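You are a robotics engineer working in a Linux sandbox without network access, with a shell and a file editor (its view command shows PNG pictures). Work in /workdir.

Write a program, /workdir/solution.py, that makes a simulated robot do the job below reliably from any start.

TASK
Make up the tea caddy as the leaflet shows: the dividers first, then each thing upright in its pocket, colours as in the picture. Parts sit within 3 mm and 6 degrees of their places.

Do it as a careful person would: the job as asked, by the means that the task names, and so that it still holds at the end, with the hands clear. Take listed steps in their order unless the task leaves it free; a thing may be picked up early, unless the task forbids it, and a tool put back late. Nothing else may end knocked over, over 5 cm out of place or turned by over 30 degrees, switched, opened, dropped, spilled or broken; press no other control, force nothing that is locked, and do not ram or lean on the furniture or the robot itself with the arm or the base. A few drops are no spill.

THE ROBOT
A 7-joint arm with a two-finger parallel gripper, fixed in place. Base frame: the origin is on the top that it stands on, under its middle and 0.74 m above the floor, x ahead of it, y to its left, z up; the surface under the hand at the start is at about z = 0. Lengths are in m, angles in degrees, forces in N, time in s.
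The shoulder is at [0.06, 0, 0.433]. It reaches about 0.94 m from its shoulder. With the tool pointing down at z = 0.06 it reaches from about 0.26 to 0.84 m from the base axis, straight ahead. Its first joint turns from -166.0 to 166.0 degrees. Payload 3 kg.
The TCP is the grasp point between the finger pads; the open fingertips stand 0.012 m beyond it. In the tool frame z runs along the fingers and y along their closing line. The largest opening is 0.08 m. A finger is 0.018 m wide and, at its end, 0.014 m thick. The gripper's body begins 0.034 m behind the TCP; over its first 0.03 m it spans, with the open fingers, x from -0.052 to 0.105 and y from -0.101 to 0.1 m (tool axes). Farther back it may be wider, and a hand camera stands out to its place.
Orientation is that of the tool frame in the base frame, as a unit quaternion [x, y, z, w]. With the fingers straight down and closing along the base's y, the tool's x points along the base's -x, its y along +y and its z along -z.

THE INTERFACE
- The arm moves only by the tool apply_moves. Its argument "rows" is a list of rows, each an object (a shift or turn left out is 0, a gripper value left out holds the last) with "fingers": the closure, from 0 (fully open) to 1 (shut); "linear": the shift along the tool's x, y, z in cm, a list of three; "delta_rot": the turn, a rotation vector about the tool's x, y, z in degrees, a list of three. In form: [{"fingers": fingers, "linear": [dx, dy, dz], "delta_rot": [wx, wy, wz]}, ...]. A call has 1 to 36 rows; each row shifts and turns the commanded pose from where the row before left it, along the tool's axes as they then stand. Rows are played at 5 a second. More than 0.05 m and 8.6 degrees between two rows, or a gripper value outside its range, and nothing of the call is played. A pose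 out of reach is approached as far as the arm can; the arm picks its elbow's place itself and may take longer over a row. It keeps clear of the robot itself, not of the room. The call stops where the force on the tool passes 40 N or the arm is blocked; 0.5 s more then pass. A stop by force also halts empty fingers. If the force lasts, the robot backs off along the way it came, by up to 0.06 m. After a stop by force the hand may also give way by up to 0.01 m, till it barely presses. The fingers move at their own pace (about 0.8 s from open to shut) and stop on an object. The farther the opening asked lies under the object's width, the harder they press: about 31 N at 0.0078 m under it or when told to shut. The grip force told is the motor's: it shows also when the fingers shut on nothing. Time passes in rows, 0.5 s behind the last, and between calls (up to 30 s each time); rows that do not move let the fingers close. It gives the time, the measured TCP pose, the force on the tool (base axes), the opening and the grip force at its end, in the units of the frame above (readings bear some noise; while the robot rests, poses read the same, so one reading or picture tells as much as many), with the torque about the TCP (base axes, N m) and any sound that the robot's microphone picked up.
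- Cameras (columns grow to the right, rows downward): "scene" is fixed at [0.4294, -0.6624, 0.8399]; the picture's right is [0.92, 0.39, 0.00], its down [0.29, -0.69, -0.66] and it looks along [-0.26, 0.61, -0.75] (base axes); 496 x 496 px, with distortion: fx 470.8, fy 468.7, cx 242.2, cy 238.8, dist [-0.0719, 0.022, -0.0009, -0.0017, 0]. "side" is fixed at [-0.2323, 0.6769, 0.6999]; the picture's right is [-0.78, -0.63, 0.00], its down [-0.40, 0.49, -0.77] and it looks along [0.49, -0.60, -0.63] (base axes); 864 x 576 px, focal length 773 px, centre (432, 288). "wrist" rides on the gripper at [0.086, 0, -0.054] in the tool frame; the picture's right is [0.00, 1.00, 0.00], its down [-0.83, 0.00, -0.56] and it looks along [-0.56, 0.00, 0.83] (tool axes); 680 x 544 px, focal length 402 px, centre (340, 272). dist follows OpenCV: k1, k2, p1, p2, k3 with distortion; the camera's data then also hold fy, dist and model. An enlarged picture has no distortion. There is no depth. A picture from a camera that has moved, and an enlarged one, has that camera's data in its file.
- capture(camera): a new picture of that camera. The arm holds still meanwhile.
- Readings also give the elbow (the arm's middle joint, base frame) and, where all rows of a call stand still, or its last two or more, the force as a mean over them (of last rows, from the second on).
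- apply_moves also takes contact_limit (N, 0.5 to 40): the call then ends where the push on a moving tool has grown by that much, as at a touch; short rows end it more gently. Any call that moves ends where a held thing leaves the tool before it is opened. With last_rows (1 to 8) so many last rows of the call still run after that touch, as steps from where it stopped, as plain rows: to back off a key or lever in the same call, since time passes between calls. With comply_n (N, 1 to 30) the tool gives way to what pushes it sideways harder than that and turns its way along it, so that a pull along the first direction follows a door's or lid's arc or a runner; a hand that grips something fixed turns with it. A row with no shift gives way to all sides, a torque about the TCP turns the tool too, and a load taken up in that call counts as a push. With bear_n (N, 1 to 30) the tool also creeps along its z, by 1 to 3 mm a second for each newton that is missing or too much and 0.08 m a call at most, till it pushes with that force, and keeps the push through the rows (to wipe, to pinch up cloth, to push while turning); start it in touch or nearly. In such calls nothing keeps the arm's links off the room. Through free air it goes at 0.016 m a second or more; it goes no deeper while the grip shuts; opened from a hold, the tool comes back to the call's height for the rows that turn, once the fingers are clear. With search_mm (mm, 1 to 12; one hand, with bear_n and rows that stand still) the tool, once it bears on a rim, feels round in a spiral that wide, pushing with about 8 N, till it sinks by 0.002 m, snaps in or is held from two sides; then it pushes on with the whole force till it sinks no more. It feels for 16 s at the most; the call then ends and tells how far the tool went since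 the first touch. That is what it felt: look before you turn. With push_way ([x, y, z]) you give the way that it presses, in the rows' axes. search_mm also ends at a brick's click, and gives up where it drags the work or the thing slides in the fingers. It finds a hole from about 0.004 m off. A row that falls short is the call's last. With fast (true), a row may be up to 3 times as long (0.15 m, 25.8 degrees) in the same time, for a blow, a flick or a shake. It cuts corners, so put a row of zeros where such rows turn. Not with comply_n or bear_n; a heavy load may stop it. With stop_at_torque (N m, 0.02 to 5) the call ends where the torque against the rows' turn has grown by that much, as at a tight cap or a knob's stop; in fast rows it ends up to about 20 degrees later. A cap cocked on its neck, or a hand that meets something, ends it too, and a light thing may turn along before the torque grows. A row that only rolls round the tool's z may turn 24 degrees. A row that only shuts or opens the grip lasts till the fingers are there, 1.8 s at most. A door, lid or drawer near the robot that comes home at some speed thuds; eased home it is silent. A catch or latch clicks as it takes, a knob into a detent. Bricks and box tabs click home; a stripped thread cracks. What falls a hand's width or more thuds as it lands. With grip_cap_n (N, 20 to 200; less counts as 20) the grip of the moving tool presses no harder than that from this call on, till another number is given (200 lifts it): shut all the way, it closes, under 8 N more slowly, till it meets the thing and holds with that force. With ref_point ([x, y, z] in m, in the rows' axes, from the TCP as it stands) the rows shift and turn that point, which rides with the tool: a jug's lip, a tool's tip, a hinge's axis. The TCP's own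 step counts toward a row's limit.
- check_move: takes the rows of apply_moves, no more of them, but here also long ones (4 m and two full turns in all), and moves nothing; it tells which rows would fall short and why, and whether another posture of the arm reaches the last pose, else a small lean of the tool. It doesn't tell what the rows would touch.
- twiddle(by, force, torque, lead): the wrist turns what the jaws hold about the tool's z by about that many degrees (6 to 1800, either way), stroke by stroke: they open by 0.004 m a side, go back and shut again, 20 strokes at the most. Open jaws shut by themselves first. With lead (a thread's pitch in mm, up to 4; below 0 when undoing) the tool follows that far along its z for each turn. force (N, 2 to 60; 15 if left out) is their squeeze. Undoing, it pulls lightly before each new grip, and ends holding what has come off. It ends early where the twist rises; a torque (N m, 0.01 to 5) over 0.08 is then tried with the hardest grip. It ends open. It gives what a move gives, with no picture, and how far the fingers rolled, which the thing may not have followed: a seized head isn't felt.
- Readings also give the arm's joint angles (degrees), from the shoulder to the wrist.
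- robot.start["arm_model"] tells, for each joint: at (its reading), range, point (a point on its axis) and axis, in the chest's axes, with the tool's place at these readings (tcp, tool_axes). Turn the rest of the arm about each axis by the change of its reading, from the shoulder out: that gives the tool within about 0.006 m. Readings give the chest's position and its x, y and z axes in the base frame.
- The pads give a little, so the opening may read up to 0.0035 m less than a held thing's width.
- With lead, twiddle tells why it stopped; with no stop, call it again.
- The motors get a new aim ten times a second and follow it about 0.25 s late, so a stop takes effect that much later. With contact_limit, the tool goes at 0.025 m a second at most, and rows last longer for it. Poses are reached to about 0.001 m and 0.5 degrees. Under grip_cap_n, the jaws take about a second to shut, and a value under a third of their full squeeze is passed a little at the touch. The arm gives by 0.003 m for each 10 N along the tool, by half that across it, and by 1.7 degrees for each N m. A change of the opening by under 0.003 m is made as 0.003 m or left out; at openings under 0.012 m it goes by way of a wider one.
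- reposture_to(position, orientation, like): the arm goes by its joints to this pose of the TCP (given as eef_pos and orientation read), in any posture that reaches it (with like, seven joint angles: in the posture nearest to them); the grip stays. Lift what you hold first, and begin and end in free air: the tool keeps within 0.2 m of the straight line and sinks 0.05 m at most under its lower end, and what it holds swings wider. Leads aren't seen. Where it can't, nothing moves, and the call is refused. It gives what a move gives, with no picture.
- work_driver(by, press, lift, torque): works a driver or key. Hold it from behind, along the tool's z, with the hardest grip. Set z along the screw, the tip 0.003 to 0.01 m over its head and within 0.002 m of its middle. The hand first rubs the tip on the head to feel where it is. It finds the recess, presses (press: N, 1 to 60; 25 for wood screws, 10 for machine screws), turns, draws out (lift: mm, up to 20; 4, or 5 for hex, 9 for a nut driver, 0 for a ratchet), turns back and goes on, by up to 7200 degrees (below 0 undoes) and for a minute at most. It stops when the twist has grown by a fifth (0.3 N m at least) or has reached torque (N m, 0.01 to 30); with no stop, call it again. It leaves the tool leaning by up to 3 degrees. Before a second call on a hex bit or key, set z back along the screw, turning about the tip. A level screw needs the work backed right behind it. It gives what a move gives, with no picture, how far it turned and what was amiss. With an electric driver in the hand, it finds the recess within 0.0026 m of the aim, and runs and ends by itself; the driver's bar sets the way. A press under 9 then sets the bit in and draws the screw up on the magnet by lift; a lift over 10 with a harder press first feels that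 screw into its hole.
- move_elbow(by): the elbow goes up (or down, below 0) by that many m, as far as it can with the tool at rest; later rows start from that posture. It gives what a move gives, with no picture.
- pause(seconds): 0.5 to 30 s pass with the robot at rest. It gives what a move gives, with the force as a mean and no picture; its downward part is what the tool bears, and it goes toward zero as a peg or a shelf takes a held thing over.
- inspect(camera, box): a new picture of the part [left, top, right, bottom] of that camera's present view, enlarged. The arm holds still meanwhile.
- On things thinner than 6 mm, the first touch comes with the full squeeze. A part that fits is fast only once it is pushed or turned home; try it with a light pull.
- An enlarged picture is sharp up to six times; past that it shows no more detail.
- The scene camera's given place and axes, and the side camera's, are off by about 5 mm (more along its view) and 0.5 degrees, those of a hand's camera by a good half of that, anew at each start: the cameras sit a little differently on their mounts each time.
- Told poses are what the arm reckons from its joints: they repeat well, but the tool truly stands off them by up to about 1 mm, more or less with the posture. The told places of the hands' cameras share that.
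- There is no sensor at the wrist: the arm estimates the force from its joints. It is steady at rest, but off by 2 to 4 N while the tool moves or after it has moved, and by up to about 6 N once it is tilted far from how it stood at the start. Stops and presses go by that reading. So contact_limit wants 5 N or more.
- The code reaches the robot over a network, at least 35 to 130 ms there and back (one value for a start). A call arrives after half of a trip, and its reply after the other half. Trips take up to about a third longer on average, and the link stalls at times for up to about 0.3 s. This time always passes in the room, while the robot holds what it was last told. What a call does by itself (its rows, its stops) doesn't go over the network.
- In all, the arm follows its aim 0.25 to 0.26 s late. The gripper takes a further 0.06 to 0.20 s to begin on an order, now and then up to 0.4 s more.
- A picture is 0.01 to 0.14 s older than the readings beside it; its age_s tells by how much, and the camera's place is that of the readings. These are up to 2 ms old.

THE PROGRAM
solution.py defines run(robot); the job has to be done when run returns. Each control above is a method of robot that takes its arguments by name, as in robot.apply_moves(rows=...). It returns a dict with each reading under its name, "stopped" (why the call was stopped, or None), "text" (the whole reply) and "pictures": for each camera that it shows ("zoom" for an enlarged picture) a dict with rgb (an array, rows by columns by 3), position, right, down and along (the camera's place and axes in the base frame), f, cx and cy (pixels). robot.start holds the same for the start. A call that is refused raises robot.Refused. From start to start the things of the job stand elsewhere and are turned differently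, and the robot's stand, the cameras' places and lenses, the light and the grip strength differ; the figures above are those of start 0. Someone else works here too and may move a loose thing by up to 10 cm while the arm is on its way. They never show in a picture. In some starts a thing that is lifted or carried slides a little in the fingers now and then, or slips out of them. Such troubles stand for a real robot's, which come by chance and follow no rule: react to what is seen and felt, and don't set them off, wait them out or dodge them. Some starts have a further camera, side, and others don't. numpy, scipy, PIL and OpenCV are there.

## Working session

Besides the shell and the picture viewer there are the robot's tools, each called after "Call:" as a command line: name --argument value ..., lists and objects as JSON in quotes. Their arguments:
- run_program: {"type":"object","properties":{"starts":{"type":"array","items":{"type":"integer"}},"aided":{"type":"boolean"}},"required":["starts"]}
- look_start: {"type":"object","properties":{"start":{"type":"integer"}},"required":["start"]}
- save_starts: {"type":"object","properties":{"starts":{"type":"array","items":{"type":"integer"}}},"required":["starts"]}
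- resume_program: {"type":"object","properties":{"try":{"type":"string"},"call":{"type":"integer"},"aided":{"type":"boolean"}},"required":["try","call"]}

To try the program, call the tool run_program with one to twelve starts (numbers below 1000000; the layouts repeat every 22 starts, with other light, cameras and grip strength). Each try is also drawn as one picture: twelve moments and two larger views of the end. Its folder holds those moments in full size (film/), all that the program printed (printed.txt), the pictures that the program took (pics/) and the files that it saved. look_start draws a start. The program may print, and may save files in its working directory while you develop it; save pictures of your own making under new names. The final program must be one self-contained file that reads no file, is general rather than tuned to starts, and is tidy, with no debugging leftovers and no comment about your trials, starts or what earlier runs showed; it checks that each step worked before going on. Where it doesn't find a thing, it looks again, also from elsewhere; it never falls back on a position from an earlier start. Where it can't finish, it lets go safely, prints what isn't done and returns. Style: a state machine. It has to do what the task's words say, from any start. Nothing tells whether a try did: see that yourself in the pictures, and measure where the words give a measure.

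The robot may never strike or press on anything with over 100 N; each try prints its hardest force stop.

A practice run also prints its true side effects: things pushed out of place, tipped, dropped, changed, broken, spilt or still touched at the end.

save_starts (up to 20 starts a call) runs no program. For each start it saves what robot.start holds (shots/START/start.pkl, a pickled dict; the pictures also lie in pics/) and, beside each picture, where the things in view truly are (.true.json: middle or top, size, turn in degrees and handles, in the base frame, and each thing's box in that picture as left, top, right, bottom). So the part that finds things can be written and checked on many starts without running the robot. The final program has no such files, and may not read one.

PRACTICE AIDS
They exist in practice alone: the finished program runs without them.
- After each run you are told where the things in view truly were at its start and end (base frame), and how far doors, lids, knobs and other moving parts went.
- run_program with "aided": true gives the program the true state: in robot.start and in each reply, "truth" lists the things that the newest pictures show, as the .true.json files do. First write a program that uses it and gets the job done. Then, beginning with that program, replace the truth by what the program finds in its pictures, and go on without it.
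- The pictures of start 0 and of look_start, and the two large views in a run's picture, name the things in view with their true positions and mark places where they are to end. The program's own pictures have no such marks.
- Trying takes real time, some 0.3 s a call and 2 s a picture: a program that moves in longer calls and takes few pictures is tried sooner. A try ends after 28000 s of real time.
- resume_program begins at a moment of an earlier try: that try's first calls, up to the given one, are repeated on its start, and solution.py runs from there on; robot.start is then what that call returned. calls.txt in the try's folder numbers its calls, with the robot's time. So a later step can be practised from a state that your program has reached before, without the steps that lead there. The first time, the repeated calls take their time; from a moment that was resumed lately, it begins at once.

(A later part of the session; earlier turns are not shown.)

```bash
cd /workdir; wc -l src/*.py; cat build.sh; cat src/00_head.py src/10_kin.py
```

```text
  123 src/00_head.py
  127 src/10_kin.py
  197 src/20_shapes.py
  281 src/30_vision.py
  163 src/40_detect.py
  189 src/50_plan.py
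  162 src/60_parts.py
   96 src/70_arm.py
  459 src/80_job.py
 1797 total
#!/bin/bash
# usage: build.sh [exp file]; with an exp file its run() replaces the real one
cd /workdir; cat src/*.py > lib.py; cat lib.py $1 > solution.py; python3 -c "import ast;ast.parse(open('solution.py').read())"
"""Makes up the tea caddy as its leaflet shows.

Things are found and measured in the pictures of the hand camera, by fitting
the edges of their shapes.  A state machine takes each of them through
locate, grasp, carry, insert and verify.  Lengths are in m, angles in degrees.
"""
from dataclasses import dataclass, field, replace
from enum import Enum, auto
from functools import cache, cached_property
from itertools import compress, pairwise

import cv2
import numpy as np
from scipy import linalg, ndimage
from scipy.spatial.transform import Rotation

MM = 0.001
X, Y, Z = np.eye(3)


# ---------------------------------------------------------------- geometry

def turn(axis, degrees):
    """Rotation matrices about the x (0), y (1) or z (2) axis."""
    angle = np.radians(np.asarray(degrees, float))
    i, j = (axis + 1) % 3, (axis + 2) % 3
    out = np.zeros(angle.shape + (3, 3))
    out[..., axis, axis] = 1
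    out[..., i, i] = out[..., j, j] = np.cos(angle)
    out[..., j, i] = np.sin(angle)
    out[..., i, j] = -np.sin(angle)
    return out


def frame(position=(0, 0, 0), rotation=np.eye(3)):
    out = np.eye(4)
    out[:3, :3], out[:3, 3] = rotation, position
    return out


def flat(x, y, z, yaw=0.0):
    return frame((x, y, z), turn(2, yaw))


def twist(six):
    """The frame of a shift and a rotation vector (radians)."""
    return frame(six[:3], Rotation.from_rotvec(six[3:]).as_matrix())


def inverse(pose):
    return frame(-pose[:3, :3].T @ pose[:3, 3], pose[:3, :3].T)


def moved(pose, points):
    return np.asarray(points) @ pose[:3, :3].T + pose[:3, 3]


def shifted(pose, offset):
    return frame(pose[:3, 3] + offset, pose[:3, :3])


def yaw_of(pose):
    return np.degrees(np.arctan2(pose[1, 0], pose[0, 0]))


def tilt_of(pose):
    return np.degrees(np.arccos(np.clip(pose[2, 2], -1, 1)))


def wrapped(degrees, period=360.0):
    return (degrees + period / 2) % period - period / 2


def distance(a, b):
    """Shift and turn between two poses."""
    cosine = (np.trace(a[:3, :3].T @ b[:3, :3]) - 1) / 2
    return np.linalg.norm(a[:3, 3] - b[:3, 3]), np.degrees(np.arccos(np.clip(cosine, -1, 1)))


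def unit(vectors):
    return vectors / np.maximum(np.linalg.norm(vectors, axis=-1, keepdims=True), 1e-12)


def lattice(*axes):
    return np.stack(np.meshgrid(*axes, indexing="ij"), -1).reshape(-1, len(axes))


def pointing_down(position, yaw, lean=0.0):
    """A tool pose; at yaw 0 the camera is on the -x side, and a lean raises it."""
    return frame(position, turn(2, yaw) @ turn(1, 180 + lean))


@dataclass
class Solid:
    """A box, or a cylinder about its z axis, to keep clear of."""
    pose: np.ndarray
    half: tuple
    round: bool = False

    def gap(self, points):
        local = (points - self.pose[:3, 3]) @ self.pose[:3, :3]
        if self.round:
            over = np.stack([np.hypot(local[..., 0], local[..., 1]) - self.half[0],
                             np.abs(local[..., 2]) - self.half[2]], -1)
        else:
            over = np.abs(local) - self.half
        return np.linalg.norm(np.maximum(over, 0), axis=-1) + np.minimum(over.max(-1), 0)


def least_gap(solids, points):
    gap = np.full(points.shape[:-1], 1.0)
    for solid in solids:
        gap = np.minimum(gap, solid.gap(points))
    return gap


def box_points(low, high, step):
    """Points all over the faces of a box."""
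    axes = [np.linspace(a, b, max(2, int(np.ceil((b - a) / step)) + 1)) for a, b in zip(low, high)]
    points = lattice(*axes)
    return points[(np.isclose(points, low) | np.isclose(points, high)).any(1)]


# -------------------------------------------------------------- kinematics

SHOULDER = np.array([0.06, 0.0, 0.433])
UPPER_ARM = np.array([0.0825, 0.0, 0.316])
FOREARM = np.array([-0.0825, 0.0, 0.384])
WRIST_TO_TCP = np.array([-0.088, 0.0, 0.207])
JOINT_RANGE = np.array([[-164, 164], [-99, 99], [-164, 164], [6, 174],
                        [-164, 164], [-33, 179], [-209, 119]], float)
CAMERA_AT = np.array([0.086, 0.0, -0.054])
CAMERA_LEAN = 34.0
FINGERTIP = 0.012
FINGER_WIDTH = 0.018
FINGER_THICKNESS = 0.014
WIDEST = 0.08

HAND_BOXES = [((-0.034, -0.101, -0.105), (0.034, 0.101, -0.034)),
              ((-0.052, -0.05, -0.105), (-0.034, 0.05, -0.034)),
              ((0.06, -0.026, -0.09), (0.108, 0.026, -0.034))]
HAND_BODY = np.vstack([box_points(low, high, 0.014) for low, high in HAND_BOXES])
HAND_OUTLINE = np.vstack([box_points(low, high, 0.04) for low, high in HAND_BOXES]
                         + [lattice([-0.009, 0.009], [-0.054, -0.025, 0, 0.025, 0.054], [FINGERTIP])])
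STAND = Solid(flat(-0.02, 0.043, 0.075), (0.172, 0.175, 0.027))
TRUNK = [Solid(flat(0.02, 0.0, 0.17), (0.115, 0.095, 0.07)),
         Solid(flat(0.06, 0.0, 0.3), (0.075, 0.075, 0.2), round=True),
         Solid(flat(0.06, 0.0, 0.433), (0.125, 0.125, 0.065), round=True)]
MAST = Solid(flat(-0.14, 0.16, 0.8), (0.045, 0.045, 0.7), round=True)


class Postures:
    """Where the arm's parts are at each row of joint angles."""

    def __init__(self, joints):
        q = self.joints = np.atleast_2d(np.asarray(joints, float))
        frames, rotation = [], np.eye(3)
        for index in range(7):
            rotation = rotation @ turn(1 if index % 2 else 2, q[:, index])
            frames.append(rotation)
        self.frames = frames
        self.elbow = SHOULDER + frames[2] @ UPPER_ARM
        self.wrist = self.elbow + frames[3] @ FOREARM
        self.tcp = self.wrist + frames[5] @ WRIST_TO_TCP
        self.rotation = frames[6]

    def pose(self, row=0):
        return frame(self.tcp[row], self.rotation[row])

    def on_tool(self, points):
        return self.tcp[:, None] + points @ self.rotation.transpose(0, 2, 1)

    def jacobian(self):
        axes = np.stack([f[:, :, 1 if i % 2 else 2] for i, f in enumerate(self.frames)], 1)
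        shoulder = np.broadcast_to(SHOULDER, self.tcp.shape)
        pivots = np.stack([shoulder] * 3 + [self.elbow, self.wrist, self.wrist, self.tcp], 1)
        return np.concatenate([np.cross(axes, self.tcp[:, None] - pivots), axes], 2).transpose(0, 2, 1)

    def slack(self):
        """How many degrees each posture is from the end of a joint's range."""
        return np.minimum(self.joints - JOINT_RANGE[:, 0], JOINT_RANGE[:, 1] - self.joints).min(1)

    def link_gap(self, solids):
        """The room that the links leave to the solids and to the robot itself."""
        forearm = self.elbow[:, None] + np.linspace(0, 1, 6)[:, None] * (self.wrist - self.elbow)[:, None]
        flange = self.on_tool(np.outer([-0.14, -0.19, -0.24], Z))
        links = np.concatenate([forearm, flange], 1)
        outer = least_gap(solids + [STAND, MAST], links).min(1) - 0.075
        inner = least_gap(TRUNK, links[:, 4:]).min(1) - 0.06
        return np.minimum(outer, inner)


def inverse_kinematics(pose, step=8.0):
    """Joint angles that reach a tool pose, for a grid of values of the last joint."""
    q7 = np.arange(JOINT_RANGE[6, 0], JOINT_RANGE[6, 1], step)
    link6 = pose[:3, :3] @ turn(2, -q7)
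    reach = pose[:3, 3] - link6 @ WRIST_TO_TCP - SHOULDER
    upper, fore = np.linalg.norm(UPPER_ARM), np.linalg.norm(FOREARM)
    bend = np.arctan2(UPPER_ARM[0], UPPER_ARM[2]) - np.arctan2(FOREARM[0], FOREARM[2])
    found = []
    with np.errstate(invalid="ignore"):
        q4 = np.degrees(np.arccos(((reach ** 2).sum(1) - upper ** 2 - fore ** 2) / (2 * upper * fore)) + bend)
        in4 = turn(1, -q4) @ UPPER_ARM + FOREARM
        in6 = np.einsum("nij,ni->nj", link6, reach)
        spread = np.arccos(in4[:, 2] / np.hypot(in6[:, 0], in6[:, 2]))
        for side in (1, -1):
            q6 = np.degrees(np.arctan2(-in6[:, 0], in6[:, 2]) + side * spread)
            in5 = np.einsum("nij,nj->ni", turn(1, q6), in6)
            q5 = np.degrees(np.arctan2(in4[:, 1], in4[:, 0]) - np.arctan2(in5[:, 1], in5[:, 0]))
            link3 = link6 @ turn(1, -q6) @ turn(2, -q5) @ turn(1, -q4)
            for way in (1, -1):
                q1 = np.degrees(np.arctan2(way * link3[:, 1, 2], way * link3[:, 0, 2]))
                q2 = np.degrees(way * np.arccos(link3[:, 2, 2]))
                q3 = np.degrees(np.arctan2(way * link3[:, 2, 1], -way * link3[:, 2, 0]))
                found.append(np.stack([q1, q2, q3, q4, wrapped(q5), wrapped(q6), q7], 1))
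        joints = np.vstack(found)
        return joints[((joints > JOINT_RANGE[:, 0]) & (joints < JOINT_RANGE[:, 1])).all(1)]


def followed(joints, goal, steps=6):
    """Where these postures end if the tool goes straight to a pose by least joint motion."""
    joints = np.array(joints, float)
    for left in list(range(steps, 0, -1)) + [1]:
        now = Postures(joints)
        spin = Rotation.from_matrix(goal[:3, :3] @ now.rotation.transpose(0, 2, 1)).as_rotvec()
        error = np.hstack([goal[:3, 3] - now.tcp, spin]) / left
        jacobian = now.jacobian()
        normal = jacobian @ jacobian.transpose(0, 2, 1) + 1e-5 * np.eye(6)
        joints += np.degrees(np.einsum("nij,ni->nj", jacobian, np.linalg.solve(normal, error[..., None])[..., 0]))
    return joints


def good_postures(poses, solids):
    """Postures for the first pose from which the others can be followed, each with its cost."""
    joints = inverse_kinematics(poses[0])
    cost, now = np.zeros(len(joints)), joints
    for index, pose in enumerate(poses):
        if not len(joints):
            break
        now = followed(now, pose) if index else now
        arm = Postures(now)
        slack, gap = arm.slack(), arm.link_gap(solids)
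        weakest = np.linalg.svd(arm.jacobian(), compute_uv=False)[:, -1]
        cost = np.maximum(cost, 12 * np.maximum(22 - slack, 0) + 3000 * np.maximum(0.04 - gap, 0)
                          + 3000 * np.maximum(0.05 - weakest, 0) + 600 * np.maximum(0.58 - arm.elbow[:, 2], 0))
        keep = (slack > 3) & (gap > 0.005) & (np.abs(arm.tcp - pose[:3, 3]).max(1) < 2 * MM)
        joints, now, cost = joints[keep], now[keep], cost[keep]
    return joints, cost
```

```bash
cd /workdir; cat src/20_shapes.py src/30_vision.py
```

```text
# ------------------------------------------------------------------ shapes

EDGE = np.dtype([("point", float, 3), ("tangent", float, 3), ("normals", float, (2, 3)),
                 ("length", float), ("bevel", float), ("trust", float), ("concave", bool), ("outline", bool)])
CREASE_TRUST = 0.35


def rectangle(length, width):
    return np.array([(-1, -1), (1, -1), (1, 1), (-1, 1)]) * (length / 2, width / 2)


class Shape:
    """The edges and the bulk of a thing, given in mm from the middle of its foot.

    It looks the same after a turn by its period; a round thing's period is 0.
    Its gaps are spots on an off-centre slot or notch, which tell how it faces.
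    """

    def __init__(self, size, period, bevel=0.0, face=None):
        self.size, self.period, self.bevel = np.array(size) * MM, period, bevel * MM
        corners = np.c_[rectangle(*size[:2]), np.full(4, face or size[2])] * MM
        self.sides = [corners[:2], corners[1:3]] if period else []
        self.edges = np.zeros(0, EDGE)
        self.barrels, self.solids = [], []
        self.gaps, self.gap_axis = [], X

    def add(self, points, tangents, first, second, length, trust=1.0, concave=False):
        """Points on an edge, with the outward normals of the two faces that meet there."""
        edges = np.zeros(len(points), EDGE)
        edges["point"], edges["tangent"], edges["length"] = points * MM, tangents, length * MM
        edges["normals"][:, 0], edges["normals"][:, 1] = first, second
        edges["bevel"], edges["trust"], edges["concave"] = 0 if concave else self.bevel, trust, concave
        self.edges = np.r_[self.edges, edges]
        return self

    def line(self, start, end, first, second, step=4.0, concave=False):
        span = np.subtract(end, start)
        length = np.linalg.norm(span)
        count = max(3, round(length / step))
        shares = np.linspace(0, 1, count + 2)[1:-1]
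        return self.add(start + np.outer(shares, span), span / length, first, second, length / count, 1.0, concave)

    def prism(self, corners, low, high, axes=np.eye(3), hollow=False):
        """A polygon, counterclockwise in the first two axes, drawn out along the third as a body or a cavity."""
        corners, way = np.asarray(corners, float), -1 if hollow else 1
        runs = unit(np.roll(corners, -1, 0) - corners)
        normals = way * runs[:, ::-1] * (1, -1) @ axes[:2]
        for index, corner in enumerate(corners @ axes[:2]):
            following = corners[(index + 1) % len(corners)] @ axes[:2]
            for level, side in ((high, 1), (low, -1)):
                self.line(corner + level * axes[2], following + level * axes[2], normals[index], side * axes[2])
            self.line(corner + low * axes[2], corner + high * axes[2], normals[index - 1], normals[index],
                      concave=normals[index - 1] @ (following - corner) > 0)
        return self

    def ring(self, diameter, z, x=0.0, top=True, hollow=False, trust=1.0):
        count = round(np.pi * diameter / 3.5)
        turns = turn(2, np.arange(count) * 360 / count)
        return self.add(turns @ X * diameter / 2 + (x, 0, z), turns @ Y, turns @ (-X if hollow else X),
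                        Z if top else -Z, np.pi * diameter / count, trust)

    def bulk(self, low, high):
        low, high = np.minimum(low, high) * MM, np.maximum(low, high) * MM
        self.solids.append(Solid(frame((low + high) / 2), (high - low) / 2))
        return self

    def box(self, length, width, foot, top):
        return self.prism(rectangle(length, width), foot, top).bulk((-length / 2, -width / 2, foot),
                                                                    (length / 2, width / 2, top))

    def barrel(self, diameter, foot, top, trust=1.0):
        self.barrels.append((diameter / 2 * MM, foot * MM, top * MM, trust))
        half = np.array([diameter, diameter, top - foot]) / 2 * MM
        self.solids.append(Solid(frame((0, 0, (foot + top) / 2 * MM)), half, round=True))
        return self

    def walls(self, outer, inner, floor, top):
        """The bulk of an open box."""
        for side in (-0.5, 0.5):
            self.bulk((side * inner[0], -outer[1] / 2, 0), (side * outer[0], outer[1] / 2, top))
            self.bulk((-outer[0] / 2, side * inner[1], 0), (outer[0] / 2, side * outer[1], top))
        return self.bulk((-outer[0] / 2, -outer[1] / 2, 0), (outer[0] / 2, outer[1] / 2, floor))

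    @cached_property
    def skin(self):
        """Points just under the top faces, where the thing's colour shows best."""
        points = []
        for solid in self.solids[:4]:
            spots = lattice([-0.6, 0, 0.6], [-0.55, 0.55], [0.9]) if solid.round else lattice(
                [-0.9, -0.3, 0.3, 0.9], [-0.4, 0.4], [0.9])
            points.append(moved(solid.pose, spots[:, [1, 0, 2] if solid.half[1] > solid.half[0] else [0, 1, 2]]
                                * solid.half))
        points = np.vstack(points)
        return points if len(points) <= 16 else points[::2]

    def edges_from(self, eye):
        """The edges that face an eye, each where its bevel shows, and the outlines of the barrels."""
        sight = unit(eye - self.edges["point"])
        turned = np.einsum("nkj,nj->nk", self.edges["normals"], sight)
        edges, outward = self.edges.copy(), self.edges["normals"].sum(1)
        edges["outline"] = (turned.min(1) < 0) & ~edges["concave"]
        grazed = unit(np.cross(edges["tangent"], sight))
        grazed *= np.sign((grazed * outward).sum(1, keepdims=True))
        edges["point"] += edges["bevel"][:, None] * (np.where(edges["outline"][:, None], grazed, unit(outward)) - outward)
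        edges["trust"] = np.minimum(edges["trust"] * np.where(edges["outline"], 1, CREASE_TRUST), 1)
        found = [edges[np.where(edges["outline"], turned.max(1) > 0, turned.min(1) > 0.04)]]
        away = np.hypot(*eye[:2])
        for radius, foot, top, trust in self.barrels:
            heights = np.arange(foot + 3 * MM, top - 2 * MM, 4 * MM)
            for side in (-1, 1) if away > 1.3 * radius else ():
                outward = turn(2, np.degrees(np.arctan2(eye[1], eye[0]) + side * np.arccos(radius / away))) @ X
                found.append(np.array([(radius * outward + height * Z, Z, (outward, outward), 4 * MM, 0, trust, False, True)
                                       for height in heights], EDGE))
        return np.concatenate(found)


SLOT_X, SLOT_Y, SLOT_WIDTH, SLOT_DEPTH = 58.0, 7.5, 6.0, 4.0
FLOOR, RIM = 10.0, 32.0
HOLE_PITCH, HOLE_FLOOR = 35.5, 18.0
LID_PLUG = 7.0


def slotted(start, end, middles, depth):
    """The corners along one side of a polygon, with slots that go so deep to its right."""
    start, along = np.array(start, float), unit(np.subtract(end, start))
    corners = [start]
    for middle in middles:
        for run, out in ((-0.5, 0), (-0.5, 1), (0.5, 1), (0.5, 0)):
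            corners.append((start + end) / 2 + (middle + run * SLOT_WIDTH) * along + out * depth * along[::-1] * (1, -1))
    return corners


def caddy_shape():
    """Its x runs to the right and its y to the back, seen from the brass plate."""
    shape = Shape((268, 137, RIM), 360, bevel=0.3).prism(rectangle(268, 137), FLOOR - 1, RIM)
    inner, slots = rectangle(250, 119), ((-SLOT_X, SLOT_X), (SLOT_Y,), (-SLOT_X, SLOT_X), (-SLOT_Y,))
    shape.prism([corner for side in range(4) for corner in
                 slotted(inner[side], inner[(side + 1) % 4], slots[side], SLOT_DEPTH)], FLOOR, RIM, hollow=True)
    shape.walls((268, 137), (250, 119), FLOOR, RIM)
    for side in (-1, 1):
        across = SLOT_Y + np.array([-1, 0, 1])
        shape.gaps += [lattice([side * 125.2], across, [17, 21, 25, 29]) * MM,
                       lattice(side * np.array([126.3, 127, 127.7]), across, [RIM]) * MM]
    shape.gap_axis = Y
    return shape


def divider_shape(length, notches_under=(), notches_over=()):
    shape, end = Shape((length, 5, 22), 360 if notches_under else 180, bevel=0.5), length / 2
    corners = (slotted((-end, 0), (end, 0), notches_under, -11) + [(end, 0)]
               + slotted((end, 22), (-end, 22), notches_over, -11) + [(-end, 22)])
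    shape.prism(corners, -2.5, 2.5, np.array([X, Z, Y]))
    shape.edges["trust"][shape.edges["tangent"] @ Y > 0.9] /= CREASE_TRUST
    stops = [-end] + [x + side * SLOT_WIDTH / 2 for x in notches_under + notches_over for side in (-1, 1)] + [end]
    for index, (a, b) in enumerate(pairwise(stops)):
        shape.bulk((a, -2.5, 11 if index % 2 and notches_under else 0), (b, 2.5, 11 if index % 2 and notches_over else 22))
    shape.gaps = [lattice(x + np.array([-1, 0, 1]), [y], [2.5, 4.5, 6.5, 8.5]) * MM
                  for x in notches_under for y in (-2.5, 2.5)]
    return shape


def block_shape():
    shape = Shape((109, 48, 34), 180, bevel=0.2).box(109, 47.6, 0, 34)
    for x in (-HOLE_PITCH, 0, HOLE_PITCH):
        shape.ring(32, 34, x, hollow=True)
    return shape


def leaflet_shape():
    """A board that leans back by 30 degrees from its foot, on a stand."""
    corners = np.array([(-210, 0, 4), (210, 0, 4), (210, 150, 264), (-210, 150, 264)])
    shape, front = Shape((420, 195, 265), 360), turn(0, 60) @ Z
    for start, end in zip(corners, np.roll(corners, -1, 0)):
        outward = np.cross(unit(end - start), front)
        shape.line(start, end, unit(outward + 9 * front), unit(outward - 9 * front), 12)
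    shape.sides = [corners[:2] * MM, corners[2:] * MM]
    shape.solids.append(Solid(frame((0, 0.101, 0.119), turn(0, 60)), (0.21, 0.15, 0.03)))
    return shape


CADDY = caddy_shape()
LONG_DIVIDER = divider_shape(257, notches_over=(-SLOT_X, SLOT_X))
SHORT_DIVIDER = divider_shape(126, notches_under=(SLOT_Y,))
BLOCK = block_shape()
POD = (Shape((34, 34, 32.5), 0).ring(34, 32.5).ring(30, 0, top=False, trust=0.3)
       .barrel(31, 0, 31, trust=0.3).barrel(34, 31, 32.5))
CARTON = Shape((31, 48, 64), 180, bevel=0.4).box(31, 48, 0, 64)
POT = (Shape((108, 58, 40), 180, bevel=0.5).prism(rectangle(108, 57.8), 0, 40)
       .prism(rectangle(100, 50), 26, 40, hollow=True).walls((108, 58), (100, 50), 26, 40))
LID = (Shape((108, 58, 28), 180, bevel=0.5, face=11).box(108, 58, LID_PLUG, 11)
       .ring(15.8, 28, trust=0.5).barrel(17.8, 11, 27, trust=0.5))
CUP = (Shape((57, 57, 62), 0, bevel=0.5).ring(57, 62).ring(50.8, 62, hollow=True).ring(55, 0, top=False)
       .barrel(56.5, 0, 61.5))
LEAFLET = leaflet_shape()
TUB = Shape((260, 132, 63), 180).prism(rectangle(260, 132), 61, 62).bulk((-130, -66, 0), (130, 66, 62))


# ------------------------------------------------------------ edge fitting

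MOUNT = frame(CAMERA_AT, turn(1, -34.2) @ turn(2, 90))
CHROMA_GAIN = 2.0
FAINT_EDGE = 0.08
SURPRISE = 0.005
FEWEST_POINTS = 8


def finger_solids(gap, margin=0.0):
    """The fingers in the tool frame: each has a straight tip and a slanting shank."""
    solids = []
    for side in (-1, 1):
        solids.append(Solid(frame((0, side * (gap + FINGER_THICKNESS) / 2, 0.003)),
                            np.array([0.009, 0.007, 0.009]) + margin))
        solids.append(Solid(frame((0, side * (gap / 2 + 0.0135), -0.021), turn(0, side * 23)),
                            np.array([0.0105, 0.0075, 0.019]) + margin))
    return solids


def vivid(rgb):
    return CHROMA_GAIN * rgb - (CHROMA_GAIN - 1) * rgb.mean(-1, keepdims=True)


def placed(pose, solids):
    return [Solid(pose @ solid.pose, solid.half, solid.round) for solid in solids]


def hidden(eye, points, solids):
    """Which points have one of the solids between them and the eye."""
    blocked = np.zeros(len(points), bool)
    if not len(points):
        return blocked
    axis = unit(points.mean(0) - eye)
    cone = np.arccos(np.clip((unit(points - eye) @ axis).min(), -1, 1))
    middles = np.array([solid.pose[:3, 3] for solid in solids]) - eye
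    sizes = np.linalg.norm([solid.half for solid in solids], axis=1) / np.linalg.norm(middles, axis=1)
    near = np.arccos(np.clip(unit(middles) @ axis, -1, 1)) < cone + np.where(sizes < 1, np.arcsin(sizes.clip(0, 1)), 4)
    for solid in compress(solids, near):
        back = inverse(solid.pose)
        start = moved(back, eye)
        ray = moved(back, points) - start
        ray[np.abs(ray) < 1e-9] = 1e-9
        half = np.maximum(np.asarray(solid.half) - 0.8 * MM, 0.2 * MM)
        low, high = (-half - start) / ray, (half - start) / ray
        enter, leave = np.minimum(low, high).max(1), np.maximum(low, high).min(1)
        if solid.round:
            square = (ray[:, :2] ** 2).sum(1)
            middle = -(ray[:, :2] @ start[:2]) / square
            reach = np.sqrt(np.maximum(middle ** 2 - (start[:2] @ start[:2] - half[0] ** 2) / square, 0))
            enter, leave = np.maximum(enter, middle - reach), np.minimum(leave, middle + reach)
        blocked |= (enter < leave) & (enter < 1) & (leave > 0)
    return blocked


class View:
    """A picture of the hand camera, with the tool pose that it was taken from."""

    def __init__(self, picture, tool, gap, mount):
        self.image = np.ascontiguousarray(picture["rgb"]).astype(np.float32)
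        self.focal = picture["f"]
        self.centre = np.array([picture["cx"], picture["cy"]]) - 0.5
        self.size = np.array(self.image.shape[1::-1])
        self.tool, self.gap, self.mount = tool, gap, mount
        self.load = []

    @property
    def camera(self):
        return self.tool @ self.mount

    @cached_property
    def features(self):
        return Features(self)

    def project(self, points):
        """Pixels and depths."""
        local = moved(inverse(self.camera), points)
        depth = np.maximum(local[..., 2], 1e-3)
        return self.focal * local[..., :2] / depth[..., None] + self.centre, depth

    def sample(self, pixels):
        return cv2.remap(self.image, pixels.astype(np.float32), None, cv2.INTER_LINEAR, None, cv2.BORDER_REPLICATE)

    def sees(self, points, solids=(), margin=1.5 * MM):
        pixels, depth = self.project(points)
        seen = ((pixels > 3) & (pixels < self.size - 4)).all(1) & (depth > 0.02)
        fingers = placed(self.tool, finger_solids(self.gap, margin))
        seen[seen] = ~hidden(self.camera[:3, 3], points[seen], fingers + self.load + list(solids))
        return seen


class Trace:
    """The picture across each edge point of a shape that a view should show, and where it has edges.

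    An edge is worth more if it is clear and has the thing's colour on its inner side only.
    """

    STEP = 0.5

    def __init__(self, view, shape, colour, pose, others, reach):
        camera = view.camera
        edges = shape.edges_from(moved(inverse(pose), camera[:3, 3]))
        points = moved(pose, edges["point"])
        plane = np.cross(unit(points - camera[:3, 3]), edges["tangent"] @ pose[:3, :3].T)
        seen = view.sees(points, placed(pose, shape.solids) + list(others)) & (np.linalg.norm(plane, axis=1) > 0.3)
        self.edges, self.points, self.count = edges[seen], points[seen], seen.sum()
        if self.count < FEWEST_POINTS:
            return
        outward = self.edges["normals"].sum(1) @ pose[:3, :3].T
        plane = plane[seen] * np.where((plane[seen] * outward).sum(1, keepdims=True) < 0, -1, 1)
        self.pixels, depth = view.project(self.points)
        across = plane @ camera[:3, :2]
        self.scale = view.focal / depth
        self.slope = plane / np.linalg.norm(across, axis=1, keepdims=True) * self.scale[:, None]
        self.weights = self.edges["length"] * self.edges["trust"]
        self.error = np.hypot(0.7, (0.25 * MM + np.where(self.edges["outline"], 0, 0.5 * self.edges["bevel"])) * self.scale)
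        self.read(view, ANY if shape is TUB else colour, unit(across), reach)

    def read(self, view, colour, across, reach):
        """Finds the maxima of the contrast along the lines across the edge points, going outward."""
        millimetre = np.median(self.scale) * MM / self.STEP
        strip = 3 + int(0.8 * millimetre)
        span = int(np.clip(reach / MM * millimetre, 6, 240))
        offsets = np.arange(-span - strip - 2, span + strip + 3) * self.STEP
        line = self.pixels[:, None] + offsets[:, None] * across[:, None]
        along = (across[:, ::-1] * (1, -1) * (0.35 * self.edges["length"] * self.scale)[:, None])[:, None]
        profile = sum(view.sample(line + share * along) for share in np.linspace(-1, 1, 7)) / 7
        profile = ndimage.gaussian_filter1d(profile, 1.0, axis=1)
        step = np.linalg.norm(np.gradient(vivid(profile), axis=1), axis=2) * 2
        alike = ndimage.uniform_filter1d(colour.matches(cv2.cvtColor(profile, cv2.COLOR_RGB2HSV)) * 1.0, strip, axis=1)
        inner, outer = (np.roll(alike, side * (2 + strip // 2), axis=1) for side in (1, -1))
        outline = self.edges["outline"][:, None]
        fitting = 0.2 + 0.8 * np.where(outline, inner, np.maximum(inner, outer))
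        merit = step * fitting * (1 - 0.6 * outer * outline)
        rank = merit / np.maximum(ndimage.maximum_filter1d(merit, 11 + 2 * int(millimetre), axis=1), 1e-6)
        light = ndimage.uniform_filter1d(profile.mean(2), 9, axis=1)
        contrast = np.maximum(step - np.quantile(step, 0.3), 0) / (light + 14)
        left, right = np.roll(step, 1, axis=1), np.roll(step, -1, axis=1)
        top = (step >= left) & (step > right)
        fraction = np.where(top, 0.5 * (left - right) / np.minimum(left - 2 * step + right, -1e-6), 0)
        inside = np.abs(offsets) <= span * self.STEP
        self.places = (offsets + self.STEP * fraction)[:, inside]
        self.worth = (top * fitting * rank ** 1.5 * contrast ** 2 / (contrast ** 2 + FAINT_EDGE ** 2))[:, inside]

    def lever(self, pivot):
        """How the edge points move across their edges when they are shifted, or turned about a pivot."""
        return np.hstack([self.slope, np.cross(self.points - pivot, self.slope)])

    def match(self, shifts, width):
        """For each edge point shifted so, the place of the picture's edge that suits it best and how well it does."""
        merit = self.worth * np.exp(-0.5 * ((self.places - shifts[:, None]) / (width * self.error)[:, None]) ** 2)
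        best = np.arange(self.count), merit.argmax(1)
        return self.places[best], merit[best]

    def shares(self, lever):
        """Weights for the edge points under which the few that alone fix a way of moving count too."""
        lever = lever / self.error[:, None]
        normal = (lever.T * self.weights) @ lever
        leverage = self.weights * (lever * np.linalg.solve(normal + 0.01 * np.eye(6), lever.T).T).sum(1)
        return (self.weights / self.weights.sum() + leverage / leverage.sum()) / 2


def nudged(pose, six):
    """A pose shifted, and turned about its own origin, in the base axes."""
    return frame(pose[:3, 3] + six[:3], Rotation.from_rotvec(six[3:]).as_matrix() @ pose[:3, :3])


def nudge_between(start, end):
    return np.r_[end[:3, 3] - start[:3, 3], Rotation.from_matrix(end[:3, :3] @ start[:3, :3].T).as_rotvec()]


def between(start, end, share):
    return nudged(start, nudge_between(start, end) * share)


def doubt(shift, rise, tilt, spin):
    """The covariance of a nudge, from its spreads in mm and degrees."""
    return np.diag(np.r_[np.array([shift, shift, rise]) * MM, np.radians([tilt, tilt, spin])] ** 2)


@dataclass
class Sighting:
    """A pose fitted to one picture, with the normal equations of a further nudge."""
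    view: View
    pose: np.ndarray
    normal: np.ndarray
    moment: np.ndarray
    support: float
    length: float


def likely_nudges(trace, lever, root, shares):
    """Searches the three most doubtful ways that a shape may have moved for the best matches."""
    _, sizes, ways = np.linalg.svd(lever @ root * np.sqrt(shares)[:, None], full_matrices=False)
    steps = np.maximum(3.5 * sizes[:3], 1)
    steps = np.ceil(steps * min(1, np.cbrt(3e5 / trace.count / steps.prod()))).astype(int)
    axes = [np.linspace(-2.8, 2.8, 2 * count + 1) for count in steps]
    grid = lattice(*axes)
    nudges = grid @ ways[:3] @ root.T
    blur = max(0.8, 1.3 * (sizes[:3] / steps).max(), np.median(trace.error) / 2) / trace.STEP
    evidence = np.minimum(ndimage.gaussian_filter1d(trace.worth, blur, axis=1) * blur * 2.5, 1).astype(np.float32)
    middle = evidence.shape[1] // 2
    index = np.clip((nudges @ lever.T / trace.STEP + middle + 0.5).astype(int), 0, 2 * middle)
    score = evidence[np.arange(trace.count), index] @ shares - SURPRISE * (grid ** 2).sum(1)
    peaks = score == ndimage.maximum_filter(score.reshape([len(axis) for axis in axes]), 3).ravel()
    peaks &= score > score.max() - 0.15
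    return nudges[peaks][np.argsort(-score[peaks])[:6]]


def fit(view, shape, colour, guess, prior, others=()):
    """Fits a shape to a picture, near a guess whose covariance is the prior."""
    root, stiffness, spread = np.linalg.cholesky(prior), np.linalg.inv(prior), np.sqrt(np.diag(prior))
    nothing = Sighting(view, guess, np.zeros((6, 6)), np.zeros(6), 0.0, 0.0)

    def settled(pose, widths):
        trace = Trace(view, shape, colour, pose, others, 2.5 * MM)
        if trace.count < FEWEST_POINTS:
            return nothing
        lever, back, change = trace.lever(pose[:3, 3]), nudge_between(pose, guess), np.zeros(6)
        for width in widths:
            places, found = trace.match(lever @ change, width)
            weighted = lever.T * found * trace.weights / (4 * MM) / trace.error ** 2
            normal, moment = weighted @ lever, weighted @ places
            change = np.linalg.solve(normal + stiffness, moment + stiffness @ back)
        found = trace.match(lever @ change, 1)[1]
        overall = found @ trace.shares(lever @ root)
        fixing = trace.weights[:, None] * (unit(trace.slope) @ pose[:3, :2]) ** 2
        support = (overall + ((found @ fixing + 4 * MM * overall) / (fixing.sum(0) + 4 * MM)).min()) / 2
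        return Sighting(view, nudged(pose, change), normal, moment - normal @ change, support, trace.weights.sum())

    def merit(sighting):
        change = nudge_between(guess, sighting.pose)
        return sighting.support - SURPRISE * change @ stiffness @ change

    wide = Trace(view, shape, colour, guess, others, 3 * (spread[:3].max() + spread[3:].max() * shape.size.max() / 2) + MM)
    if wide.count < FEWEST_POINTS:
        return nothing
    lever = wide.lever(guess[:3, 3])
    starts = likely_nudges(wide, lever, root, wide.shares(lever @ root))
    best = max((settled(nudged(guess, start), (2.6, 2, 1.5, 1.2, 1)) for start in starts), key=merit)
    return settled(best.pose, (1.3, 1, 1))


def carried_along(origin, pose):
    """How a pose is nudged when it rides on a frame that is nudged about an origin."""
    out = np.eye(6)
    out[:3, 3:] = np.cross(np.eye(3), pose[:3, 3] - origin).T
    return out


def doubt_in_hand(tool, pose, spreads):
    """The covariance of a nudge of a held thing, from spreads in mm and degrees about the pads' axes."""
    change = carried_along(moved(tool, FINGERTIP / 2 * Z), pose) @ np.kron(np.diag([MM, np.radians(1)]), tool[:3, :3]) * spreads
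    return change @ change.T


def adjust(mount, sightings, poses, priors):
    """The camera's mount and the things' poses that agree best with the sightings of each thing."""
    views = list({id(s.view): s.view for group in sightings for s in group}.values())
    blocks = [doubt(3, 5, 0.35, 0.35)] + list(priors) + [doubt(0.4, 0.4, 0.05, 0.05)] * len(views)
    stiffness = linalg.block_diag(*map(np.linalg.inv, blocks))
    change, terms = np.zeros(len(stiffness)), []
    for index, (group, pose) in enumerate(zip(sightings, poses)):
        for seen in group:
            camera, link = seen.view.camera, np.zeros((6, len(change)))
            link[:, :6] = -carried_along(camera[:3, 3], pose) @ np.kron(np.eye(2), camera[:3, :3])
            link[:, 6 + 6 * index:][:, :6] = np.eye(6)
            link[:, 6 + 6 * (len(poses) + views.index(seen.view)):][:, :6] = -carried_along(camera[:3, 3], pose)
            terms.append((seen, link, nudge_between(pose, seen.pose)))
    for tolerance in (1e6, 1000, 300, 100, 50, 50):
        normal, moment = stiffness.copy(), np.zeros(len(change))
        for seen, link, offset in terms:
            miss = link @ change - offset
            trust = 1 / (1 + miss @ seen.normal @ miss / tolerance)
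            normal += trust * link.T @ seen.normal @ link
            moment += trust * link.T @ (seen.normal @ offset + seen.moment)
        change = np.linalg.solve(normal, moment)
    nudges = change.reshape(-1, 6)
    return mount @ twist(nudges[0]), [nudged(pose, six) for pose, six in zip(poses, nudges[1:])]
```

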